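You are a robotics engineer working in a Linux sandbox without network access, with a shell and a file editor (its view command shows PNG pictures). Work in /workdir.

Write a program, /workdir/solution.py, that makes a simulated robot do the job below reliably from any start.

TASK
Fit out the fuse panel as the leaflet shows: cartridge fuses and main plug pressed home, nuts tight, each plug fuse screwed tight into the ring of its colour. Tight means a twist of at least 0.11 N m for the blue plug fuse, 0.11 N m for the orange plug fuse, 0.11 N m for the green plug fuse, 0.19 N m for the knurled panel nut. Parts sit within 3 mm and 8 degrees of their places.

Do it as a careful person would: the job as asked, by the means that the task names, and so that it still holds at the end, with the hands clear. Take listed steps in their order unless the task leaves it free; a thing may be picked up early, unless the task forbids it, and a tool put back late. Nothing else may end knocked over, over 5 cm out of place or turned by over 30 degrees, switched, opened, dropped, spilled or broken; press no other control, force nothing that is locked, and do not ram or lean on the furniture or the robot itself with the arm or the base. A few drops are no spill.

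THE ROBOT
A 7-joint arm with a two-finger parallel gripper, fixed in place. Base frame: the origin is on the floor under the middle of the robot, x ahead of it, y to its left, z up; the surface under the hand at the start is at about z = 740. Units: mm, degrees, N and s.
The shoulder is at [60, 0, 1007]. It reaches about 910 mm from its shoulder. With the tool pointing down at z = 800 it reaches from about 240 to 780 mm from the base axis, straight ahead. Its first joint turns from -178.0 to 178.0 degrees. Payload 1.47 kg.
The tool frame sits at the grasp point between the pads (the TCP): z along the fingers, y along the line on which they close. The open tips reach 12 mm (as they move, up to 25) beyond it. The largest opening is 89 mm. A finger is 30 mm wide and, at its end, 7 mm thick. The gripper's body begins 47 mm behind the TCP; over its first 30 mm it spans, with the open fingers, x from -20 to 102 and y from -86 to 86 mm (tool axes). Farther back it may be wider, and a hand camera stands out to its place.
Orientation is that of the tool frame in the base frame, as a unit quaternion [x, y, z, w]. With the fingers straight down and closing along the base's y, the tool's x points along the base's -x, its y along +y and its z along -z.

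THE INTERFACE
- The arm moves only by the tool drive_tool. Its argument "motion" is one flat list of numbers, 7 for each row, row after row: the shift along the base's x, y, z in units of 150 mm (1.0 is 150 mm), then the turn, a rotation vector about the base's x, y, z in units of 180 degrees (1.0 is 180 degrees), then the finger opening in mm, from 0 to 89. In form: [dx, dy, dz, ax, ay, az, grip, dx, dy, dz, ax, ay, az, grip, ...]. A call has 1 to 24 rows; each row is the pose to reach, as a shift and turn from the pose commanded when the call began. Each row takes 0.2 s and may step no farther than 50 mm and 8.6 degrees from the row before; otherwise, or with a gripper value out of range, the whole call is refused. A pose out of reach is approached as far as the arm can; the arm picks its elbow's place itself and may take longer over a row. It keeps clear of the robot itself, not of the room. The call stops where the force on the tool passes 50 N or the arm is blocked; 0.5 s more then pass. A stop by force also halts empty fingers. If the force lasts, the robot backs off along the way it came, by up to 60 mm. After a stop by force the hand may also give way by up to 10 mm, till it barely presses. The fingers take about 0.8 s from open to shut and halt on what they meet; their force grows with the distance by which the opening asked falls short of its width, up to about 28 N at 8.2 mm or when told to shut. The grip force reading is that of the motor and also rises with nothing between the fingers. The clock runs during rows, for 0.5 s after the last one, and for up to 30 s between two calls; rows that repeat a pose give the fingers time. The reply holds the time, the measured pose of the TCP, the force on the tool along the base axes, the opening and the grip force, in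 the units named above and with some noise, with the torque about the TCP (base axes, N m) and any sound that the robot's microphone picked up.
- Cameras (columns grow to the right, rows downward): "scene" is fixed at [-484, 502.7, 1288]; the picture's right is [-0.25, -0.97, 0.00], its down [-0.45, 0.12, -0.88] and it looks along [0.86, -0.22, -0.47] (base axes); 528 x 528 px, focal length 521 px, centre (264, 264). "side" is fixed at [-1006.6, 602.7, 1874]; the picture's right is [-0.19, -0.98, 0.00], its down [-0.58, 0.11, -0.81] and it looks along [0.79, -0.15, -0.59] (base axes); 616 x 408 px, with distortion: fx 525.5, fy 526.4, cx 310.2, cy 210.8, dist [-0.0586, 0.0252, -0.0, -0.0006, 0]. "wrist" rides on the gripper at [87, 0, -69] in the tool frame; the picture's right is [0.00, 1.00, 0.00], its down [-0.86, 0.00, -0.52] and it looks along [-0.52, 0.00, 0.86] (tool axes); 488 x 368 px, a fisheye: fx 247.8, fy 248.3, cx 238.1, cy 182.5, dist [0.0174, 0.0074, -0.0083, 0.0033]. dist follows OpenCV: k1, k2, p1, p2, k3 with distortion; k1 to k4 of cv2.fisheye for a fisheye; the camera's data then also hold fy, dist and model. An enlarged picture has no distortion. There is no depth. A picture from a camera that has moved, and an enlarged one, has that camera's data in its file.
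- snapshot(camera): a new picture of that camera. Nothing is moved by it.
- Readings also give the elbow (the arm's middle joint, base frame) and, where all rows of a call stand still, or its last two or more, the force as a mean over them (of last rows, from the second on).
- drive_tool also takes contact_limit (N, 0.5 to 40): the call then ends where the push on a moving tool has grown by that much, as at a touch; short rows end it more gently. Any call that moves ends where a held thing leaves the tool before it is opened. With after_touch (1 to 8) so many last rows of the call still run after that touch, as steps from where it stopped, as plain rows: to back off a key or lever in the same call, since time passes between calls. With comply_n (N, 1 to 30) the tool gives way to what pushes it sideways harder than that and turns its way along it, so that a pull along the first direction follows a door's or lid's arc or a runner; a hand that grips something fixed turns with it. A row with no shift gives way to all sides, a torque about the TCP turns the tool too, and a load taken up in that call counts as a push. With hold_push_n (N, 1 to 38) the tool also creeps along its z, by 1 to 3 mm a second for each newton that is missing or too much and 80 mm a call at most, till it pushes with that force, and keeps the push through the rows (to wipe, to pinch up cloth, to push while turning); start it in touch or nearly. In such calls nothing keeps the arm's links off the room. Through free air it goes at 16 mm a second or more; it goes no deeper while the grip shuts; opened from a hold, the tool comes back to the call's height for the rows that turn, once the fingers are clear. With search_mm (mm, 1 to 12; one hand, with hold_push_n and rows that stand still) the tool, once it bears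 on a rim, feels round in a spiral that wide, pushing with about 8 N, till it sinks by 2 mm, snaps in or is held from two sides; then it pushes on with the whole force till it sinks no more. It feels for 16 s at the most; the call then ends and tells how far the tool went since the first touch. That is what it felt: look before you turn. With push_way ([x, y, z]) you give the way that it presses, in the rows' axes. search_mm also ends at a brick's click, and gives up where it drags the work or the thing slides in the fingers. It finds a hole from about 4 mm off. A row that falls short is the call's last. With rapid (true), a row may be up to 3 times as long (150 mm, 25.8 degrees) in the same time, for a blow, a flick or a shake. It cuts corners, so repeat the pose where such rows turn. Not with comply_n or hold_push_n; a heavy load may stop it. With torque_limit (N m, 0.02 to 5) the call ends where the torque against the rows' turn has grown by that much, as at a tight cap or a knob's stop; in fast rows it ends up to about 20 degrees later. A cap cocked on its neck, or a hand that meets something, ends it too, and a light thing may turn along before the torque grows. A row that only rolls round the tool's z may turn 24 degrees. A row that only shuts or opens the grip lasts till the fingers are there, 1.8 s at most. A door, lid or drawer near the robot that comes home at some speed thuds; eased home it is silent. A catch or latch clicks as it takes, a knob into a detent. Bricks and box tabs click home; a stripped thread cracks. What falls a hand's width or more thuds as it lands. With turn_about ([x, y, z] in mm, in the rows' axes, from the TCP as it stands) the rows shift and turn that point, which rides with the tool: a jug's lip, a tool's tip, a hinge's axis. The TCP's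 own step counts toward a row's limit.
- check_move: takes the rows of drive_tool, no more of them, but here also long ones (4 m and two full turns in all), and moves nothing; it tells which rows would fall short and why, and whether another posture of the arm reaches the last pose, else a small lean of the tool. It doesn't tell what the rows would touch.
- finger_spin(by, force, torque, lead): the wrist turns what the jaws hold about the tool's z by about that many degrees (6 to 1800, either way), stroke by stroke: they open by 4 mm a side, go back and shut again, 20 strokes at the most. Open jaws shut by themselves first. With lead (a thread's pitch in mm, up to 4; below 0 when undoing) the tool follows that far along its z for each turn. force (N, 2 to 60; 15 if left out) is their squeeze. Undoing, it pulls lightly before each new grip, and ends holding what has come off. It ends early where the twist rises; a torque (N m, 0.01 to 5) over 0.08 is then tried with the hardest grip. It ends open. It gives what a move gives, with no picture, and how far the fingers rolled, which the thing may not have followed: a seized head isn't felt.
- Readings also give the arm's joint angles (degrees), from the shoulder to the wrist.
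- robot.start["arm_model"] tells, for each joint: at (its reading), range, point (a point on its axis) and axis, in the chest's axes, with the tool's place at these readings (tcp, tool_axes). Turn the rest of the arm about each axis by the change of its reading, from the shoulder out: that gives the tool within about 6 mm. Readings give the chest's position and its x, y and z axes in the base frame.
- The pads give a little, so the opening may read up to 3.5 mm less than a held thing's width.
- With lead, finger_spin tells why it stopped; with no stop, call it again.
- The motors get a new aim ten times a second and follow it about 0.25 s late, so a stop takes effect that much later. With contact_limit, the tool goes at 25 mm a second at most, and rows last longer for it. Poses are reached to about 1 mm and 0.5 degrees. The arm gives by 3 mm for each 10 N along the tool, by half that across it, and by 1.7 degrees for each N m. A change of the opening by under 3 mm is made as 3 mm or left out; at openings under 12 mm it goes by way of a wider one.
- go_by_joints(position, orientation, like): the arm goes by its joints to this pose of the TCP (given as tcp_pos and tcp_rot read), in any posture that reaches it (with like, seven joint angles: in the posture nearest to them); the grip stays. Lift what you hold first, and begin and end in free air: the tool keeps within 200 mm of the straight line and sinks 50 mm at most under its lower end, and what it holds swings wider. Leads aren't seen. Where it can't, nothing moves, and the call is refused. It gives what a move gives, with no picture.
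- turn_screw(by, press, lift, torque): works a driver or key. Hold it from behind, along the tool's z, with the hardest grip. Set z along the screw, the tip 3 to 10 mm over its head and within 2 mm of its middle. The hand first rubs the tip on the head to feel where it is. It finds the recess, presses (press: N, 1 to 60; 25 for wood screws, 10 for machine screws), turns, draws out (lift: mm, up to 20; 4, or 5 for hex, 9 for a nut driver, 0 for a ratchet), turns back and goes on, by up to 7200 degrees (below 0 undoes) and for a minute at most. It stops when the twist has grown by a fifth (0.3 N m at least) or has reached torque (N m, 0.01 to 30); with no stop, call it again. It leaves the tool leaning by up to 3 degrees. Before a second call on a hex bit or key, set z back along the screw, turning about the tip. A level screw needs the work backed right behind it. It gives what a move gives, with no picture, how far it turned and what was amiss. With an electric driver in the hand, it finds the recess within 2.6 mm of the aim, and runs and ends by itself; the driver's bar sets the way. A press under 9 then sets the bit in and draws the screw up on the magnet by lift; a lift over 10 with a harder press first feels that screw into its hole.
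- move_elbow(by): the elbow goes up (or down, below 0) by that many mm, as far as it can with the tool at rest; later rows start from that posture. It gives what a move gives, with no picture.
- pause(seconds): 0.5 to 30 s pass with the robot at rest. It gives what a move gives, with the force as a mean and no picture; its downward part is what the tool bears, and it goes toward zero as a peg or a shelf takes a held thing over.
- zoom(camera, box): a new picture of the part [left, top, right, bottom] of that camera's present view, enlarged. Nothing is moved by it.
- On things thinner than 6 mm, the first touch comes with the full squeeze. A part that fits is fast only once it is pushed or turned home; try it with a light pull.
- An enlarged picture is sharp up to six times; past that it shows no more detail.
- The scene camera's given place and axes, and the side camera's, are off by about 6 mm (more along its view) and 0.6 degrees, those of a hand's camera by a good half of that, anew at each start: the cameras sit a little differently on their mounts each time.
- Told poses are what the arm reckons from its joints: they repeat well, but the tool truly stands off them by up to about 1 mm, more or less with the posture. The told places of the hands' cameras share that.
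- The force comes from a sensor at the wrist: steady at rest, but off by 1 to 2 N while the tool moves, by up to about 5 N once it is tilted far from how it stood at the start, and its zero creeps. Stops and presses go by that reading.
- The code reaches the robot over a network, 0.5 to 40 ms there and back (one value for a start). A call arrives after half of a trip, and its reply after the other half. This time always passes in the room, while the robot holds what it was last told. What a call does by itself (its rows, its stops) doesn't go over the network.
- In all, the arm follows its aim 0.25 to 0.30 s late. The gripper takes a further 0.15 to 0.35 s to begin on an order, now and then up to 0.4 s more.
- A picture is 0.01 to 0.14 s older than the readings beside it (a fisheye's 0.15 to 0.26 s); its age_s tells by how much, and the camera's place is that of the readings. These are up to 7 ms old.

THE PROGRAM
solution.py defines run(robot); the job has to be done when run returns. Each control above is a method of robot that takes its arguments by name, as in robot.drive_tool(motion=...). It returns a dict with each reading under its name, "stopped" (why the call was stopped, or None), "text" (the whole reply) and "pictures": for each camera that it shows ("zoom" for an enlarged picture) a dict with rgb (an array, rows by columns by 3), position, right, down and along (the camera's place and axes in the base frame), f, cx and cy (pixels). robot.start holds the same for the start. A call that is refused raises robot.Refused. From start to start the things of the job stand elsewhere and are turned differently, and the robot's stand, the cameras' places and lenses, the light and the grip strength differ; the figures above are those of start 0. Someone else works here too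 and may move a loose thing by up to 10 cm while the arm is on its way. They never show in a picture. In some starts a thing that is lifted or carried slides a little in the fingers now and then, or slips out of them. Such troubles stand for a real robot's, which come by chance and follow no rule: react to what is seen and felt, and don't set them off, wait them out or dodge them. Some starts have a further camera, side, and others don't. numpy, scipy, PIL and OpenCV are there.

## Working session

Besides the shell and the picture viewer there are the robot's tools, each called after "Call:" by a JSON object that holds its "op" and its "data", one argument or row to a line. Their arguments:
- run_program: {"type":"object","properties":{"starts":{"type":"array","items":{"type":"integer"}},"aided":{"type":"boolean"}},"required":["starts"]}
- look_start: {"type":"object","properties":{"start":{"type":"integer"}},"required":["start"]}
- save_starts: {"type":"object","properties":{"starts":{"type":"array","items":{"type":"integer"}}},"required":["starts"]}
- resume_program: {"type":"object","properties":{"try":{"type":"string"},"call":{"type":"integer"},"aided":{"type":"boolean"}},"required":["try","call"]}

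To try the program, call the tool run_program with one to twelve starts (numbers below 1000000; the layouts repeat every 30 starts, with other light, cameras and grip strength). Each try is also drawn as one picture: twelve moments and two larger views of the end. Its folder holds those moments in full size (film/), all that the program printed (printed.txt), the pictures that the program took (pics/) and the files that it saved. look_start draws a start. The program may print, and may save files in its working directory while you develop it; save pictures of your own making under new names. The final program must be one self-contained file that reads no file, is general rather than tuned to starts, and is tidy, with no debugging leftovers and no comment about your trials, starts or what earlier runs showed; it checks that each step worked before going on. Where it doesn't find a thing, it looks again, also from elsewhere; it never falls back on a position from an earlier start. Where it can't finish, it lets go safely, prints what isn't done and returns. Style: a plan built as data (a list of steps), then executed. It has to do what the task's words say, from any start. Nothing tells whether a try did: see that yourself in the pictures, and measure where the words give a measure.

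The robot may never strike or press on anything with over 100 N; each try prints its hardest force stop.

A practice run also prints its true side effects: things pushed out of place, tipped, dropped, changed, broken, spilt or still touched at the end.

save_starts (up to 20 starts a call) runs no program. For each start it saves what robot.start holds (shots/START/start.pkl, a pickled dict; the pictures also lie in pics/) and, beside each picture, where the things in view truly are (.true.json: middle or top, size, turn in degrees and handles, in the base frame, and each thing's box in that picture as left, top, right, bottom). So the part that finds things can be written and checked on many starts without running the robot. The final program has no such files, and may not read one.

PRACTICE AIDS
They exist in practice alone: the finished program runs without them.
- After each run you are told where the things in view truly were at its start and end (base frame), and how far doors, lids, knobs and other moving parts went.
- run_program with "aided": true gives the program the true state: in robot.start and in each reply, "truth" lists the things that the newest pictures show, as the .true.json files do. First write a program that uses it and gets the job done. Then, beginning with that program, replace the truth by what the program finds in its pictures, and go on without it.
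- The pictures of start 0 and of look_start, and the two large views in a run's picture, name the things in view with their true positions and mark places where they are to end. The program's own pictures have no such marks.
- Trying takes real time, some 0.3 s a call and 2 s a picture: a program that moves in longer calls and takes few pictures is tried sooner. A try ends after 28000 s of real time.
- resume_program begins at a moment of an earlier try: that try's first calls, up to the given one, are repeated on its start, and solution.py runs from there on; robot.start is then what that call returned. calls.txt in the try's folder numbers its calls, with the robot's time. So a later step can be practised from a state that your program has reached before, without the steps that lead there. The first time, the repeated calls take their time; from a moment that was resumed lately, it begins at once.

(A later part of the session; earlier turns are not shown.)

```bash
cd /workdir; wc -l src/*; cat src/e_motion.py
```

```text
    97 src/a_geometry.py
   170 src/b_shapes.py
   390 src/c_vision.py
   167 src/d_parts.py
   289 src/e_motion.py
   169 src/f_bench.py
   557 src/g_handling.py
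   336 src/h_fitting.py
   134 src/z_dev.py
  2309 total


# ---------------------------------------------------------------- the arm

SHOULDER = np.array([60.0, 0.0, 1007.0])
LONGEST_STRETCH, MOST_ROLL, MOST_LEAN = 648.0, 170.0, 52.0
GIVE = np.array([0.22, 0.22, 0.55])  # mm for each newton


def outward(points):
    return unit((points - SHOULDER) * (1, 1, 0))


def posture(tools):
    """How far the wrist is from the shoulder, the last joint's angle, and the tool's lean: in all and sideways."""
    at, x, z = tools[..., :3, 3], tools[..., :3, 0], tools[..., :3, 2]
    ahead = outward(at)
    across = unit(ahead - z * np.sum(ahead * z, axis=-1, keepdims=True))
    stretch = np.linalg.norm(at - 247 * z - 76 * across - SHOULDER, axis=-1)
    roll = np.degrees(np.arctan2(np.sum(np.cross(across, x) * z, axis=-1), np.sum(across * x, axis=-1)))
    return stretch, roll, angle(z, -UP), np.abs(angle(z, np.cross(UP, ahead)) - 90)


def strain(tools):
    """How awkward these poses are for the arm; infinite if they are beyond it."""
    stretch, roll, lean, sideways = posture(tools)
    cost = (0.2 * lean + sideways * (0.15 + ramp(stretch, 560, 640)) + 15 * ramp(np.abs(roll), 140, MOST_ROLL)
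            + 30 * ramp(stretch, 590, LONGEST_STRETCH) ** 2 + 30 * ramp(stretch, 330, 220))
    able = (stretch < LONGEST_STRETCH) & (stretch > 210) & (lean < MOST_LEAN) & (np.abs(roll) + sideways < MOST_ROLL)
    return np.where(able, cost, np.inf)


def within_reach(tool):
    """The pose, drawn in toward the robot if the arm would be fully stretched."""
    while posture(tool)[0] > LONGEST_STRETCH - 4 and np.hypot(*(tool[:3, 3] - SHOULDER)[:2]) > 300:
        tool = shift(*-outward(tool[:3, 3])) @ tool
    return tool


def plumb(tool):
    """The same pose with the fingers straight down."""
    return turned(tool, swing(tool[:3, 2], -UP))


def stance(tool):
    """A pose as its place, its lean (a rotation vector) and its roll from the way the arm points."""
    lean = swing(-UP, tool[:3, 2])
    yaw = bearing(lean[:3, :3].T @ tool[:3, 0])
    return np.r_[tool[:3, 3], turn_between(np.eye(4), lean)[:2], wrap(bearing(outward(tool[:3, 3])) - yaw)]


def from_stance(values):
    at, lean, roll = values[:3], values[3:5], values[5]
    return shift(*at) @ spin(*lean) @ spin(z=bearing(outward(at)) - roll) @ DOWN


def glide(stances, stride=36.0):
    """Rows through these stances, with a short halt at each."""
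    rows = []
    for start, end in zip(stances, stances[1:]):
        way = end - start
        swept = abs(wrap(bearing(outward(end[:3])) - bearing(outward(start[:3]))) - way[5])
        count = int(np.ceil(max(np.linalg.norm(way[:3]) / stride, np.hypot(swept, np.hypot(*way[3:5])) / 7.2)))
        if count:
            rows += [from_stance(start + way * min(1, row / count)) for row in range(1, count + 2)]
    return rows or [from_stance(stances[-1])]


def line(start, end, stride):
    """Rows straight from one pose to another."""
    way, turn = end[:3, 3] - start[:3, 3], turn_between(start, end)
    count = max(1, int(np.ceil(max(np.linalg.norm(way) / stride, np.linalg.norm(turn) / 7))))
    return [shift(*way * row / count) @ turned(start, spin(*turn * row / count)) for row in range(1, count + 1)]


class Arm:
    """Drives the tool, and keeps the pose last asked for (aim) beside the one last read (pose)."""

    def __init__(self, robot):
        self.robot, self.opening, self.snaps = robot, min(89.0, robot.start['width']), 0
        self.note(robot.start)
        self.aim, self.fell_short = self.pose, False

    def note(self, reply):
        self.reply = reply
        self.pose = frame(reply['tcp_pos'], Rotation.from_quat(reply['tcp_rot']).as_matrix())
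        self.force, self.twist = np.array(reply['contact_force']), reply['moment'][2]
        self.width, self.joints = reply['width'], reply['joint angles']
        self.snaps += 'snap' in reply['text'].partition('heard:')[2].partition('\n')[0]

    @property
    def holding(self):
        return self.opening == 0 and self.width > 4

    def spans(self, width):
        return self.holding and -3.5 < self.width - width < 2.5

    @property
    def stance(self):
        """The stance of the aim, with the roll on the side where the last joint is."""
        values = stance(self.aim)
        values[5] = self.joints[6] + wrap(values[5] - self.joints[6])
        return values

    def call(self, control, **arguments):
        try:
            return getattr(self.robot, control)(**arguments)
        except self.robot.Refused as refusal:
            raise Trouble(f'{control} was refused: {refusal}') from refusal

    def drive(self, poses, **limits):
        """Runs through the poses. False if it was stopped on the way."""
        if self.follow(list(poses), limits):
            return True
        if 'near the robot' not in (self.reply['stopped'] or ''):
            return False
        self.raise_elbow()
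        nearest = np.argmin([apart(pose, self.pose) + np.linalg.norm(turn_between(pose, self.pose)) for pose in poses])
        return self.follow(line(self.aim, poses[nearest], 8) + poses[nearest + 1:], limits)

    def follow(self, poses, limits):
        """Sends the poses as rows, in as many calls as it takes."""
        while poses:
            rows, swept, last = [], 0.0, self.aim
            while poses and len(rows) < 24 and swept < 155:
                swept += np.linalg.norm(turn_between(last, poses[0]))
                last = poses.pop(0)
                rows.append([*(last[:3, 3] - self.aim[:3, 3]) / 150, *turn_between(self.aim, last) / 180, self.opening])
            self.note(self.call('drive_tool', motion=[float(value) for row in rows for value in row], **limits))
            trace(self, rows, last, limits)  #DEV
            short = 'out of reach' in self.reply['text']
            self.fell_short |= short
            if short or self.reply['stopped']:
                self.aim = self.pose
                return False
            self.aim = last
        return True

    def rest(self, rows=2):
        self.drive([self.aim] * rows)

    def fingers(self, opening):
        opening = float(np.clip(opening, 0, 89))
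        if opening != self.opening:
            self.opening = opening
            self.rest(1)

    def reach(self, goal, stride=30.0, **limits):
        """Goes straight to a pose, making up for the little by which the arm now stands off its aim."""
        lag = np.clip(self.aim[:3, 3] - self.pose[:3, 3], -2, 2)
        aim = shift(*lag) @ turned(goal, spin(*np.clip(turn_between(self.pose, self.aim), -1, 1) * 0.5))
        return self.drive(line(self.aim, aim, stride), **limits)

    def bear(self, force, unloaded):
        """Pushes straight down, step by step, up to this force; then eases off where it is."""
        for _ in range(16):
            missing = (0, 0, force + 1) - (self.force - unloaded)
            if missing[2] < 1.5:
                break
            step = np.clip(-missing * GIVE, (-2, -2, -4.5), (2, 2, 0))
            if not self.drive(line(self.aim, shift(*step) @ self.aim, 3)):
                break
        reached = self.pose
        self.drive(line(self.aim, reached, 8))
        return reached

    def mean_twist(self, readings=6):
        twists = []
        for _ in range(readings):
            self.rest(1)
            twists.append(self.twist)
        return np.mean(twists)

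    @property
    def askew(self):
        """How far the first joint points past the wrist."""
        return abs(wrap(self.joints[0] - bearing(outward(carry(self.pose, (0, 0, -247))))))

    @property
    def tangled(self):
        """Whether the arm is far from its plain posture: the elbow has swung out or the wrist has turned over."""
        return self.fell_short or self.askew > 65 or (self.joints[5] < 0 and abs(self.joints[4]) > 80)

    def raise_elbow(self):
        if self.askew > 25:
            self.note(self.call('move_elbow', by=300))
            self.aim = self.pose if self.reply['stopped'] else self.aim
            trace(self, [], self.aim, 'elbow')  #DEV

    def unwind(self, goal):
        """Goes to a pose in the plain posture, the elbow over the line from shoulder to hand. For free air only."""
        like = [bearing(outward(goal[:3, 3])), 0, 0, 110, 0, 80, stance(goal)[5]]
        log('unwind', self.joints)  #DEV
        with suppress(Trouble):
            self.note(self.call('go_by_joints', position=goal[:3, 3].tolist(), like=[float(v) for v in like],
                                orientation=Rotation.from_matrix(goal[:3, :3]).as_quat().tolist()))
            self.aim, self.fell_short = self.pose, False
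            trace(self, [], self.aim, 'unwind')  #DEV


class Camera:
    """The camera on the hand."""

    def __init__(self, arm):
        self.arm = arm
        picture = arm.reply['pictures']['wrist']
        self.eye, self.calibrated = Eye(picture), False
        self.first = self.view(picture)
        self.mount = inverse(arm.pose) @ self.first.told

    def view(self, picture):
        hand = [carry(self.arm.pose, solid) for solid in finger_solids(self.arm.width) + [PALM]]
        return View(picture, self.eye, hand)

    def snapshot(self):
        return self.view(self.arm.call('snapshot', camera='wrist')['pictures']['wrist'])

    def close_up(self, point, radius):
        """A picture of what lies within this radius of the point."""
        local = carry(inverse(self.arm.pose @ self.mount), point)
        half = max(30.0, self.first.focal[0] * radius / np.linalg.norm(local))
        if half > 170:
            return self.snapshot()
        size = np.array(self.first.size[::-1])
        middle = np.clip(self.first.project(carry(self.first.told, local), told=True), half, size - half)
        box = [int(round(edge)) for edge in (*middle - half, *middle + half)]
        return self.view(self.arm.call('zoom', camera='wrist', box=box)['pictures']['zoom'])

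    def aimed_at(self, point, tool, distance):
        """The tool's pose, turned as given, in which the camera looks at the point from this far."""
        camera = tool[:3, :3] @ self.mount[:3]
        return frame(point - distance * camera[:, 2] - camera[:, 3], tool[:3, :3])


class Terrain:
    """A map of how high things stand, to tell how much room the hand has."""

    STEP, CORNER, SIZE = 1.5, np.array([-720.0, -480.0]), (660, 860)

    def __init__(self, ground, solids, loose=()):
        self.to_map = np.diag([1 / self.STEP, 1 / self.STEP, 1, 1]) @ shift(*-self.CORNER) @ inverse(ground)
        self.bare = firm = self.heights(solids)
        crowded = np.maximum(firm, self.heights(loose))
        self.tight, self.fair, self.wide, self.close, self.easy = (
            cv2.dilate(heights, cv2.getStructuringElement(cv2.MORPH_ELLIPSE, (size, size)))
            for heights, size in ((firm, 3), (firm, 5), (firm, 15), (crowded, 3), (crowded, 9)))

    def heights(self, solids):
        heights = np.zeros(self.SIZE, np.float32)
        for solid in sorted((carry(self.to_map, solid) for solid in solids), key=lambda solid: solid[:, 2].max()):
            outline = cv2.convexHull(np.round(solid[:, :2] * 16).astype(np.int32))
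            cv2.fillConvexPoly(heights, outline, float(solid[:, 2].max()), shift=4)
        return heights

    def above(self, heights, poses, points):
        """For each pose, how far the lowest of these points, carried by it, is above the map."""
        maps = (self.to_map @ np.reshape(poses, (-1, 4, 4))).astype(np.float32)
        x, y, z = np.moveaxis(maps[:, :3, :3] @ points.T.astype(np.float32) + maps[:, :3, 3:], 1, 0)
        rows, columns = (np.clip(v + 0.5, 0, size - 1).astype(int) for v, size in zip((y, x), self.SIZE))
        return (z - heights[rows, columns]).min(axis=1)

    def rest_point(self, point, kind):
        """About where the middle of a loose part is, if it lies at this place."""
        floor = point[2] - self.above(self.tight, shift(*point), np.zeros((1, 3)))[0]
        return np.r_[point[:2], min(floor, BENCH + COVER_TOP) + kind.stature / 2]

    def room(self, tools, opening, under_pads):
        pads, rest = hand_cloud(round(opening))
        return np.minimum(self.above(under_pads, tools, pads), self.above(self.wide, tools, rest) - 5)

    def crowding(self, tools, width, gap):
        """The cost of holding something this wide at these poses, and of coming and going with the gap open."""
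        if not len(tools):
            return np.zeros(0)
        firm = self.tight if gap > 5 else self.bare
        room = np.min([self.room(tools, width, firm),
                       *[self.room(tools @ shift(z=-back), width + gap, firm) for back in (0, 12, 30, 55)]], 0)
        hand = np.vstack(hand_cloud(round(width + gap)))
        brushes = [self.above(heights, tools, hand) < 0.8 for heights in (self.easy, self.close)]
        return np.where(room > 0.8, 12 * ramp(room, 3.5, 0.8) + np.dot((15, 45), brushes), np.inf)

    def grazing(self, tool, opening):
        """The cost of corners that the pads may catch on their way in, which only a closer check shows."""
        track = pad_track(round(opening))
        return sum(cost for heights, cost in ((self.fair, 30), (self.tight, 60), (self.bare, 250))
                   if self.above(heights, tool, track)[0] < 0.3)


BARE_FLOOR = Terrain(np.eye(4), [])
```

```bash
cd /workdir; cat src/g_handling.py
```

```text
# ---------------------------------------------------------------- finding, taking and carrying parts

@dataclass(eq=False)
class Load:
    """What the hand carries, and its pose in the tool's frame."""
    kind: Kind
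    held: np.ndarray
    width: float
    origin: np.ndarray
    prospects: np.ndarray


@dataclass(eq=False)
class Push:
    """A fingertip's move on a cartridge that cannot be gripped where it lies."""
    start: np.ndarray
    tool: np.ndarray
    opening: float
    step: np.ndarray
    end: np.ndarray  # where it should leave the cartridge


def measure(kind, shape, guesses, views, limit, spread=(5, 5, 5, 12, 12, 12), axes=None):
    """A part's pose near one of the guesses, and how sure it is."""
    keep_measure(kind, shape, guesses, views, limit, spread, axes)  #DEV
    if kind is PANEL_COVER:
        pose, quality = refine(shape, guesses[0], views, spread, (limit * 0.6, 6, 4, 2, 1.2, 0.8, 0.6), axes=axes)
    else:
        pose, quality = recognise(shape, guesses, views, limit, spread, axes)
    draw(kind.name, views, shape, pose, kind is not PANEL_COVER)  #DEV
    return pose, quality


def rate(tools, widths, gap, terrain, cost):
    """Adds, to the cost of each tool pose (a row for each width), that of the crowding there."""
    cost = cost.copy()
    for width in set(widths):
        chosen = np.isfinite(cost) & (np.array(widths) == width)[:, None]
        cost[chosen] += terrain.crowding(tools[chosen], width, gap)
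    return cost


def cheapest(cost):
    return np.unravel_index(np.argmin(cost), cost.shape)


class Handler:
    """Looks over the bench, and takes, carries and sets down its parts."""

    RELEASE = 7.0  # by how much the fingers open to let go
    STANDOFF = 55.0
    DROP = 6.0  # how high over the bench a part may be let go
    POOR_GRIP = 560.0  # from this cost on, a cartridge had better be pushed to another place first

    def __init__(self, robot):
        self.arm = Arm(robot)
        self.camera = Camera(self.arm)
        self.bench = self.load = None
        self.surveys, self.bad_grips, self.past_pushes = 0, [], []

    # ---- getting about

    def hub(self):
        """The hand's pose high over the front of the work, with free air all round."""
        return from_stance(np.r_[carry(self.bench.panel, (-40, -170, 230)), 0, 0, np.clip(self.arm.stance[5], -90, 90)])

    def room(self, terrain, tools):
        if not self.load:
            return terrain.room(tools, max(self.arm.opening, self.arm.width), terrain.easy)
        return np.minimum(terrain.room(tools, self.load.width, terrain.easy),
                          terrain.above(terrain.easy, tools @ self.load.held, self.load.kind.cloud))

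    def raised(self, values, level, inward):
        """The stance with the hand and its load at least this high, and moved toward the hub."""
        tool = from_stance(values)
        points = carry(self.load.held, self.load.kind.points) if self.load else np.array([[0, 0, 25]])
        lift = max(0, BENCH + level - carry(tool, points)[:, 2].min())
        way = (self.hub()[:3, 3] - values[:3]) * (1, 1, 0)
        tool = shift(*UP * lift + unit(way) * min(inward, np.linalg.norm(way))) @ tool
        return np.r_[within_reach(from_stance(np.r_[tool[:3, 3], values[3:]]))[:3, 3], values[3:]]

    def route(self, goal):
        """The shortest of a few ways to the goal that keeps clear of everything."""
        terrain = self.bench.terrain()
        start, end = self.arm.stance, stance(goal)
        wanted = min(14, self.room(terrain, np.array([self.arm.aim, goal])).min()) - 1.5
        routes = []
        for level, inward in itertools.product((0, 55, 80, 130, 190), (0, 70, 160, 600)):
            routes.append([start, self.raised(start, level, 0), self.raised(start, level, inward),
                           self.raised(end, level, inward), self.raised(end, level, 0), end])
        for stops in sorted(routes, key=lambda stops: len(glide(stops))):
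            rows = np.array(glide(stops, 12))
            if self.room(terrain, rows).min() >= wanted and posture(rows)[0].max() < LONGEST_STRETCH:
                return glide(stops)
        raise Trouble('there is no clear way')

    def travel(self, goal, rest=1):
        arm = self.arm
        arm.raise_elbow()
        if arm.tangled:
            arm.drive(self.route(self.hub()))
            if arm.pose[2, 3] > BENCH + 170:
                arm.unwind(self.hub())
        if not arm.drive(self.route(goal) + [goal] * rest):
            raise Trouble(f'the arm did not get there ({arm.reply["stopped"] or "out of reach"})')
        if apart(arm.pose, goal) > 4.5:
            log('off aim', arm.pose[:3, 3] - goal[:3, 3])  #DEV
            arm.rest()
            arm.aim = arm.pose
            arm.reach(goal, 10, contact_limit=5)

    def withdraw(self):
        """Backs the hand away along its fingers and upward; if something is in the way, only the one or the other."""
        arm, before = self.arm, self.arm.pose
        for up, back in ((12, 32), (30, 0), (0, 32)):
            goal = within_reach(shift(z=up) @ before @ shift(z=-back))
            if arm.reach(goal, contact_limit=12) or not arm.reply['stopped']:
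                return
            arm.drive(line(arm.aim, before, 8))
        raise Trouble('the hand is caught')

    # ---- looking

    def begin(self):
        """Finds the work, takes the hand to a safe place over it and learns how its camera sits."""
        arm, camera = self.arm, self.camera
        fixed = [View(picture, Eye(picture)) for name, picture in arm.reply['pictures'].items() if name != 'wrist']
        views = [camera.first] + fixed
        score, cover = find_cover_roughly(views)
        for turn in (70, 70, 70):
            log('cover roughly', score, cover[:3, 3], bearing(cover[:3, 0]))  #DEV
            if score > 0.15:
                break
            here = arm.stance
            drawn_in = np.r_[here[:3] - 0.15 * (here[:3] - SHOULDER) * (1, 1, 0), here[3:]]
            arm.drive(glide([here, drawn_in, drawn_in - np.sign(here[5]) * turn * np.eye(6)[5]]))
            score, cover = find_cover_roughly([camera.snapshot()] + fixed)
        if cover[:3, 1] @ outward(cover[:3, 3]) < 0:
            cover = cover @ spin(z=180)
        self.bench = bench = Bench(cover @ shift(0, 175, -3))
        here, end = arm.stance, stance(self.overhead(-40, -110))
        aside = np.r_[here[:3] + np.clip((end[:3] - here[:3]) * (1, 1, 0), -70, 70), here[3:]]
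        over = np.r_[end[:2], max(here[2], end[2]), 0, 0, end[5]]
        arm.fingers(50)
        if not arm.drive(glide([here, aside, over])):
            raise Trouble('the arm could not leave its start')
        if max(abs(arm.joints[2]), abs(arm.joints[4]) - 20) > 35:
            arm.unwind(arm.aim)
        arm.fingers(89)
        arm.drive(glide([arm.stance, end]) + [from_stance(end)] * 2)
        view = camera.snapshot()
        camera.eye.learn_wood(view.picture['rgb'].reshape(-1, 3))
        bench.search_panel([view], range(0, 360, 6))

    def overhead(self, x, y):
        """The pose in which the camera looks straight down on this place of the panel's frame."""
        tool = self.bench.panel @ spin(z=90) @ DOWN @ spin(y=31)
        return within_reach(self.camera.aimed_at(carry(self.bench.panel, (x, y, 0)), tool, 380))

    def sweep(self):
        """Pictures of the whole work place from above, taken from other spots each time."""
        aside, back = ((0, -80), (-45, -40), (25, -125))[self.surveys % 3]
        self.surveys += 1
        stations = [self.overhead(x + aside, back) for x in (-340, -200, -60, 80, 220)]
        if apart(self.arm.aim, stations[-1]) < apart(self.arm.aim, stations[0]):
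            stations.reverse()
        self.arm.fingers(89)
        views = []
        for station in stations:
            self.travel(station)
            views.append(self.camera.snapshot())
        return views

    def calibrate(self, views):
        bench, camera = self.bench, self.camera
        middle = carry(bench.panel, (-10, 0, 30))
        for turn, lean in ((0, 0), (90, 0), (90, 31), (180, 0)):
            tool = bench.panel @ spin(z=turn) @ DOWN @ spin(y=lean)
            self.travel(within_reach(camera.aimed_at(middle, tool, 240 + lean)), rest=2)
            views = views + [camera.close_up(middle, 130)]
        for _ in range(2):
            bench.panel, fit = calibrate(camera.eye, bench.panel_shape(), bench.panel, views)
        log('calibrated', fit, six(camera.eye.fix), bench.panel[:3, 3], bearing(bench.panel[:3, 0]))  #DEV
        if fit < 0.45:
            raise Trouble('the panel is not seen clearly')
        camera.calibrated = True

    def survey(self):
        """Learns anew where everything is."""
        bench = self.bench
        views = self.sweep()
        if not self.camera.calibrated:
            self.camera.eye.learn_wood(np.vstack([view.picture['rgb'].reshape(-1, 3) for view in views]))
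            bench.search_panel(views, range(-9, 10, 3))
            bench.map_room(views)
            self.calibrate(views)
            bench.map_room(views)
        for view in views:
            view.cover += bench.screens
        if all(kind is not PANEL_COVER for kind, _ in bench.fitted.values()):
            bench.find_cover(views)
        hidden = bench.cover is not None and bench.cover[2, 3] > BENCH + 10
        if not hidden and bench.follow_panel(views) is None:
            bench.search_panel(views, range(-30, 31, 4))
            bench.follow_panel(views)
        bench.map_things(views)
        bench.spot_parts(views)
        bench.map_spots(views)
        keep('survey', views, bench)  #DEV

    def look_at(self, point, radius, unlike=None):
        """A close picture of the point, from another side than the view `unlike`."""
        arm, terrain, around = self.arm, self.bench.terrain(), self.bench.terrain(but=point)
        across = np.cross(outward(point), UP)
        tools = np.array([
            self.camera.aimed_at(point, spin(*across * lean) @ spin(z=yaw) @ DOWN, distance + 0.5 * radius)
            for lean in (0, 15, 30, 42) for yaw in range(0, 360, 20) for distance in (170, 235)])
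        eyes = (tools @ self.camera.mount)[:, :3, 3]
        moves = np.array([stance(tool) for tool in tools]) - arm.stance
        cost = (strain(tools) + np.linalg.norm(moves * (0.05, 0.05, 0.05, 0.2, 0.2, 0.2), axis=1)
                + 60 * ramp(angle(eyes - point, UP), 38, 65) + 0.05 * np.linalg.norm(eyes - point, axis=1))
        if unlike is not None:
            cost += 100 * ramp(angle(eyes - point, unlike.pose[:3, 3] - point), 36, 10)
        for index, eye in enumerate(eyes):
            sight = point + np.outer(range(30, 160, 6), unit(eye - point))
            cost[index] += 60 * (around.above(around.close, np.eye(4), sight)[0] < 4)
        cost[terrain.room(tools, 70, terrain.easy) < 15] = np.inf
        if not np.isfinite(cost.min()):
            raise Trouble('there is no place to look from')
        arm.fingers(70)
        self.travel(tools[np.argmin(cost)], rest=2)
        return self.camera.close_up(point, radius)

    def examine(self, kind, point):
        """The pose of a part of this kind near the point, from two pictures; None if there is none."""
        views, pose = [], None
        for limit, enough in ((24, 0.3), (10, 0.5)):
            views.append(self.look_at(point, kind.radius + limit + 8, *views))
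            known = [] if pose is None else [pose]
            for tried in (kind.usual, kind.usual + kind.others):
                guesses = known + [shift(*point) @ turn for turn in tried]
                pose, quality = measure(kind, kind.shape, guesses, views, limit)
                if quality > 0.75:
                    break
            log('examine', kind.name, quality, report(self, kind, pose))  #DEV
            if quality < enough:
                return None
            point = pose[:3, 3]
        sunk = np.clip(self.bench.panel[2, 3] - carry(pose, kind.points)[:, 2].min(), 0, 1.5)
        return kind.tidy(shift(z=sunk) @ pose)

    def examine_cover(self, pose):
        first = self.look_at(pose[:3, 3], 150)
        views = [first, self.look_at(pose[:3, 3], 150, first)]
        pose, fit = measure(PANEL_COVER, COVER, [pose], views, 15, (5, 5, 4, 2, 2, 3))
        log('examine cover', fit, report(self, PANEL_COVER, pose))  #DEV
        return (pose if fit > 0.55 else None), views

    def comb(self, kind, field, terrain):
        """Searches a part of the panel closely, since a part that lies there shows poorly from afar."""
        bench, view, found = self.bench, self.look_at(field[:3, 3], 90), []
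        for point in carry(field, slab((-27, 27), (-45, 0, 45), (0,))):
            place = shift(*terrain.rest_point(point, kind))
            pose, quality = measure(kind, kind.shape, [place @ turn for turn in kind.usual + kind.others], [view], 36)
            log('  combed', quality, report(self, kind, pose))  #DEV
            if quality > 0.45 and not bench.is_fitted(pose[:3, 3]):
                found.append((quality, pose[:3, 3]))
        return [point for _, point in sorted(found, key=lambda entry: -entry[0])]

    def likely_places(self, kind):
        """Where to look for a part: first near where it was lost, then wherever else it may be."""
        bench, terrain = self.bench, self.bench.terrain()
        sightings = sorted((seen for seen in bench.sightings if seen.kind is kind), key=lambda seen: -seen.contrast)
        for close in (True, False):
            chosen = [seen for seen in sightings if near(seen.point, bench.lost, 80) == close][:3]
            yield from (terrain.rest_point(seen.point, kind) for seen in chosen
                        if seen.contrast > 0.4 * chosen[0].contrast)
            for field in (bench.panel @ shift(x, 0, COVER_TOP) for x in (-110, 0, 110)):
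                if near(field[:3, 3], bench.lost, 80) == close:
                    yield from (point for point in self.comb(kind, field, terrain) if not near(point, bench.barren, 4))

    def locate(self, kind):
        """The pose of a loose part of this kind."""
        bench = self.bench
        if kind is PANEL_COVER:
            bench.cover = None if bench.cover is None else self.examine_cover(bench.cover)[0]
            if bench.cover is None:
                raise Trouble('the cover is not to be seen')
            return bench.cover
        for point in self.likely_places(kind):
            try:
                pose = self.examine(kind, point)
            except Trouble:
                if self.arm.reply['stopped']:
                    raise
                pose = None
            bench.sightings = [seen for seen in bench.sightings
                               if seen.kind is not kind or not near(seen.point, [point], 5)]
            if pose is not None and not bench.is_fitted(pose[:3, 3]):
                bench.sightings.append(Sighting(kind, pose[:3, 3], 2.0))
                return pose
            bench.barren.append(point)
< truncated lines 305-310 >
...ame) and each twin: the tool at the seat, and its cost."""
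        tools = seat @ np.array(kind.twins)[None] @ np.array(holds)[:, None]
        _, roll, lean, _ = posture(tools)
        cost = strain(shift(z=kind.entry + 3) @ tools) + (0.1 * roll if len(kind.twins) > 2 else 0)
        cost[lean > kind.lean] = np.inf
        return tools, rate(shift(z=kind.inside) @ tools, widths, self.RELEASE, terrain, cost)

    def prospects(self, kind, seat, terrain):
        """What it costs to take a part, by each of its grips, to its seat (first row) and to each of its rests."""
        rows = [self.seat_costs(kind, kind.holds, kind.widths, seat, terrain)[1].min(axis=1)]
        for rank, rest in enumerate(kind.rests):
            tools = shift(z=self.DROP) @ kind.resting(rest)[None] @ kind.holds[:, None]
            lean = angle(tools[..., :3, 2], -UP)
            cost = np.where(lean < MOST_LEAN - 1, 150 + 150 * rank + 0.5 * lean, np.inf)
            rows.append(rate(tools, kind.widths, self.RELEASE, BARE_FLOOR, cost).min(axis=1))
        return np.array(rows)

    def choose_grip(self, kind, pose, onward, terrain):
        """The best grip on a part, given what each grip will cost from there on: its cost, tool, width and gap."""
        widths, tools = kind.widths, pose @ np.array(kind.twins)[None] @ kind.holds[:, None]
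        cost = ((onward + [grip.cost for grip in kind.grips])[:, None] + 90 * np.abs(tools[..., 2, 1])
                + (strain(tools) + strain(tools @ shift(z=-self.STANDOFF))) / 2
                + 0.03 * np.abs(posture(tools)[1] - self.arm.stance[5]))
        for tool in self.bad_grips:
            if apart(tool, pose) < 45:
                cost += 70 * ramp(np.sum(tools[..., :3, :3] * tool[:3, :3], axis=(-2, -1)), 2.2, 3)
        gaps, penalties = (16, 8, 6, 5), (0, 16, 60, 120)
        cost = np.array([rate(tools, widths, gap, terrain, cost + penalty) for gap, penalty in zip(gaps, penalties)])
        checked = set()
        while (best := cheapest(cost)) not in checked:
            checked.add(best)
            gap, grip, twin = best
            cost[best] += terrain.grazing(tools[grip, twin], widths[grip] + gaps[gap])
        gap, grip, twin = best
        log('grip', 'cost', cost.min(), 'onward', onward[grip], 'width', widths[grip], 'gap', gaps[gap], 'pitch', angle(kind.holds[grip][:3, 2], -UP), 'posture', np.array(posture(tools[grip, twin])))  #DEV
        return cost.min(), tools[grip, twin], widths[grip], gaps[gap]

    def push_options(self, pose, start, sideways, onward, terrain):
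        """Pushes of a cartridge along the x of `start`, each a little longer than the last: (cost, push)."""
        tools, openings, cost = pushes(sideways)
        lowest = min(0, terrain.above(terrain.bare, pose, CARTRIDGE_CORE)[0]) - 1
        ratings = [self.POOR_GRIP]
        for way in range(0, 17 if sideways else 101, 4):
            step = start[:3, 0] * way * (2 if sideways else 1)
            passing, place = shift(*step) @ start @ tools, shift(*start[:3, 0] * way) @ pose
            awkward = strain(passing) + strain(shift(z=30) @ passing)
            for opening in (0, STRADDLE):
                tight = terrain.room(passing, opening, terrain.tight) < 0.8
                caught = terrain.room(passing, opening, terrain.bare) < 0.8
                cost = cost + (openings == opening) * np.where(caught | np.isinf(awkward), 1e6, 8 * tight)
            blocked = terrain.above(terrain.bare, place, CARTRIDGE_CORE)[0] < lowest
            if cost.min() > 1e6 or (blocked and way > 8):
                return
            if way >= 8:
                grip = np.inf if blocked else self.choose_grip(CARTRIDGE_FUSE, place, onward, terrain)[0]
                ratings.append(min(grip, self.POOR_GRIP))
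                best = np.argmin(cost + awkward / 2)
                yield (np.mean(ratings[-2:]) + 100 * blocked + cost[best] / 2,
                       Push(start, start @ tools[best], openings[best], step, place[:3, 3]))

    def choose_push(self, pose, onward, terrain):
        """The push that best takes a cartridge in the case toward a place where it can be gripped, or None."""
        panel, options = self.bench.panel, []
        ends = carry(inverse(panel) @ pose, ((0, 0, -25), (0, 0, 25)))
        along_wall = 40 < abs(ends[:, 1].mean()) < 60 and np.ptp(ends[:, 0]) > 40
        goal = carry(panel, (CLEARING, ends[:, 1].mean(), 0) if along_wall else (CLIPS[0][0], 0, 0))
        axis = pose[:3, 2] if not along_wall else panel[:3, 0] * np.sign(panel[:3, 0] @ pose[:3, 2])
        for turn, along in ((0, -25), (180, 25), (90, 0), (270, 0)):
            start = shift(*carry(pose, (0, 0, along))) @ spin(z=bearing(axis) + turn)
            repeats = sum(apart(start, past) < 8 and past[:3, 0] @ start[:3, 0] > 0.7 for past in self.past_pushes)
            options += [(cost + 150 * repeats + 6 * np.hypot(*(push.end - goal)[:2]), push)
                        for cost, push in self.push_options(pose, start, along == 0, onward, terrain)]
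        return min(options, key=lambda option: option[0])[1] if options else None

    def draw_out(self, push):
        arm, tool = self.arm, push.tool
        log('draw out', push.opening, self.bench.panel[:3, :3].T @ push.step, self.bench.panel[:3, :3].T @ tool[:3, 2], self.bench.panel[:3, :3].T @ tool[:3, 0], carry(inverse(tool), push.start[:3, 3]))  #DEV
        self.past_pushes.append(push.start)
        self.bad_grips.clear()
        arm.fingers(push.opening)
        self.travel(within_reach(shift(z=45) @ tool), rest=0)
        arm.reach(shift(z=8) @ tool, 6, contact_limit=4)
        unloaded = arm.force
        arm.reach(shift(z=-3) @ tool, 1.5, contact_limit=3)
        log('  touched', carry(inverse(tool), arm.pose[:3, 3]))  #DEV
        if apart(arm.pose, tool) < 3.5:
            arm.reach(shift(*push.step - 2 * UP) @ arm.bear(1, unloaded), 3, contact_limit=9)
            log('  drawn', carry(inverse(shift(*push.step) @ tool), arm.pose[:3, 3]), arm.force - unloaded)  #DEV
        arm.reach(shift(z=25) @ arm.pose, 10)
        self.bench.lost.append(push.end)

    def confirm(self, kind, pose):
        """The part's pose as it shows just before the grip."""
        views = [self.camera.close_up(pose[:3, 3], kind.radius + 14)]
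        again, quality = measure(kind, kind.shape, [pose], views, 10, (3, 3, 0.25, 1, 1, 3))
        log('hover', quality, again[:3, 3] - pose[:3, 3])  #DEV
        if quality < 0.45:  # some of it may be hidden from here; then the rest of its outline has to do
            spread, reaches = (1, 1, 0.25, 1, 1, 1), (1.2, 0.7, 0.5)
            again, quality = refine(kind.shape, pose, views, spread, reaches, kind is not PANEL_COVER)
            log('outline', quality, again[:3, 3] - pose[:3, 3])  #DEV
        if quality < 0.35 or apart(again, pose) > 5:
            raise Trouble(f'the {kind.name} is no longer where it was')
        return frame(again[:3, 3], pose[:3, :3]) if kind.round else again

    def close_on(self, tool, width):
        """Moves the open fingers in to this pose, feeling for anything in the way, and shuts them."""
        arm = self.arm
        if arm.reach(tool @ shift(z=-22), 12, contact_limit=5) and arm.reach(tool @ shift(z=-7), 3, contact_limit=4):
            arm.reach(tool, 1.5, contact_limit=4)
        if apart(arm.pose, tool) > 2.5:
            raise Trouble('the fingers met something')
        self.shut_on(width)

    def shut_on(self, width):
        self.arm.fingers(0)
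        if not self.arm.spans(width):
            raise Trouble('the fingers did not close on the part')

    def pick(self, kind, pose, seat):
        arm, terrain = self.arm, self.bench.terrain(but=pose[:3, 3])
        prospects = self.prospects(kind, seat, terrain)
        cost, tool, width, gap = self.choose_grip(kind, pose, prospects.min(axis=0), terrain)
        doubtful = kind is CARTRIDGE_FUSE and cost > self.POOR_GRIP
        push = self.choose_push(pose, prospects.min(axis=0), terrain) if doubtful else None
        if push:
            self.draw_out(push)
        if push or np.isinf(cost):
            raise Trouble(f'the {kind.name} cannot be gripped where it lies')
        self.bad_grips.append(tool)
        arm.fingers(width + gap)
        self.travel(tool @ shift(z=-self.STANDOFF), rest=2)
        again = self.confirm(kind, pose)
        self.close_on(again @ inverse(pose) @ tool, width)
        held = inverse(arm.pose) @ again
        anchor = carry(inverse(tool) @ pose, (0, 0, 0))
        self.load = Load(kind, shift(y=anchor[1] - held[1, 3]) @ held, width, again, prospects)
        self.bench.forget(pose[:3, 3])
        if kind is PANEL_COVER:
            self.bench.cover = None
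            self.bench.sightings = [seen for seen in self.bench.sightings if not within_outline(seen.point, pose)]
        if not arm.reach(within_reach(shift(z=36) @ arm.pose), 12, contact_limit=9) or not arm.spans(width):
            raise Trouble(f'the {kind.name} did not come up well')
        self.bad_grips.pop()

    def check_load(self):
        """Sees how the load sits in the fingers."""
        arm, load = self.arm, self.load
        if not arm.holding:
            raise Trouble(f'the {load.kind.name} has slipped out')
        if not arm.spans(load.width):  # it has slid so far that the fingers are on a narrower piece of it
            load.held, load.width = shift(z=12) @ load.held, arm.width
        kind, expected = load.kind, arm.pose @ load.held
        view = self.camera.close_up(expected[:3, 3], kind.radius + 12)
        pivot, level = arm.pose @ shift(z=18), spin(z=bearing(arm.pose[:3, 1]) - 90)
        steady, loose = (0.8, 0.7, 3, 1.5, 4, 2), (2, 1, 5, 3, 15, 4)
        found = [refine(kind.shape, expected, [view], steady, stacked=kind is not PANEL_COVER, axes=level)]
        for pitches, spread in (([0], steady), (range(-40, 41, 10), loose)):
            guesses = [pivot @ spin(y=pitch) @ inverse(pivot) @ expected for pitch in sorted(pitches, key=abs)]
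            pose, quality = measure(kind, kind.shape, guesses, [view], 10, spread, level)
            log('in hand', kind.name, quality, found[0][1], six(inverse(pivot) @ (kind.nearest(expected, pose)) @ inverse(expected) @ pivot), 'held', (inverse(arm.pose) @ pose)[:3, 3], report(self, kind, pose))  #DEV
            found.append((pose, quality))
            if quality > 0.6 and apart(pose, expected) < 2:
                break
        pose, quality = max(found, key=lambda entry: entry[1] - 0.025 * min(apart(entry[0], expected), 6))
        if quality < 0.25:
            raise Trouble(f'the {kind.name} is not seen in the hand')
        load.held = inverse(arm.pose) @ kind.nearest(expected, pose)

    # ---- letting go

    def let_go(self):
        self.load = None
        if self.arm.opening == 0:
            self.arm.fingers(self.arm.width + self.RELEASE)
        self.withdraw()

    def bare_spots(self, terrain):
        """Places on the bench with room for the load, near where it came from and well within reach."""
        origin, panel = self.load.origin, self.bench.panel
        if self.load.kind is PANEL_COVER:
            level = shift(*origin[:2, 3], panel[2, 3]) @ spin(z=bearing(origin[:3, 0]))
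            return np.array([level if origin[2, 3] < BENCH + 10 else panel @ shift(y=-175)])
        spots, wood = map(np.array, zip(*self.bench.spots))
        taken = terrain.above(terrain.easy, spots, lathe((0, 0), (15, 0), (30, 0), (45, 0), sides=12)) < -1
        way, stretch = (np.linalg.norm(spots[:, :3, 3] - at, axis=1) for at in (origin[:3, 3], SHOULDER))
        spots = spots[np.argsort(way + 5 * np.maximum(0, stretch - 630) + 600 * (1 - wood) + 1e4 * taken)[:40:3]]
        return np.array([spot @ spin(z=heading) for spot in spots for heading in range(0, 360, 30)])

    def next_grip_cost(self, rank, places, terrain):
        """How hard it would be to get further with the load, once it lies at these places in this rest."""
        kind = self.load.kind
        useful = np.isfinite(self.load.prospects[:rank + 1]).any(axis=0)
        tools, widths = kind.resting(kind.rests[rank])[None] @ kind.holds[useful, None], kind.widths[useful]
        lean = angle(tools[..., :3, 2], -UP) + 200 * np.abs(tools[..., 2, 1])
        ease = rate(tools, widths, 8, BARE_FLOOR, np.where(lean < MOST_LEAN, lean / 5, np.inf))
        grip, twin = np.unravel_index(np.argsort(ease, axis=None)[:8], ease.shape)
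        tools = places[None] @ tools[grip, twin, None]
        cost = strain(tools) + strain(tools @ shift(z=-self.STANDOFF)) + ease[grip, twin, None]
        return rate(tools, widths[grip], 8, terrain, cost).min(axis=0, initial=150)

    def resting_place(self):
        """The tool's pose that sets the load down where it can best be taken up again."""
        load, terrain = self.load, self.bench.terrain()
        places = self.bare_spots(terrain)
        for rank, rest in enumerate(load.kind.rests):
            tools = places[:, None] @ load.kind.resting(rest)[None] @ inverse(load.held)
            cost = (strain(shift(z=25) @ tools) + 0.05 * np.abs(posture(tools)[1] - self.arm.stance[5])
                    + 0.03 * np.linalg.norm(tools[..., :3, 3] - self.arm.pose[:3, 3], axis=-1))
            if np.isfinite(cost).any():
                cost += self.next_grip_cost(rank, places, terrain)[:, None]
                cost = rate(shift(z=self.DROP) @ tools, [load.width] * len(tools), self.RELEASE, terrain, cost)
            if np.isfinite(cost).any():
                log('rest', six(rest)[3:].round(), cost.min())  #DEV
                return tools[cheapest(cost)]
        raise Trouble(f'there is no place to set the {load.kind.name} down')

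    def set_down(self):
        arm, load = self.arm, self.load
        self.travel(shift(z=28) @ self.resting_place(), rest=2)
        self.check_load()
        tool = self.resting_place()
        self.travel(shift(z=22) @ tool, rest=0)
        arm.reach(shift(z=5) @ tool, 6, contact_limit=4)
        arm.reach(shift(z=-4) @ tool, 1.3, contact_limit=3)
        pose = arm.pose @ load.held
        log('set down', report(self, load.kind, pose))  #DEV
        self.let_go()
        if load.kind is PANEL_COVER:
            self.bench.cover = pose
        else:
            self.bench.sightings.append(Sighting(load.kind, pose[:3, 3], 2.0))

    def free_hand(self):
        """Ends with an empty hand, clear of the work, whatever it was doing."""
        arm = self.arm
        arm.rest()
        if self.load and arm.holding:
            try:
                arm.reach(within_reach(shift(z=25) @ arm.pose), 10, contact_limit=9)
                self.set_down()
                return
            except Trouble as trouble:
                print(f'  while setting it down: {trouble}')
                if arm.holding:
                    arm.reach(shift(z=-150) @ arm.pose, 3, contact_limit=3)
        if self.load:
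            self.bench.lost.append((arm.pose @ self.load.held)[:3, 3])
        self.let_go()
```

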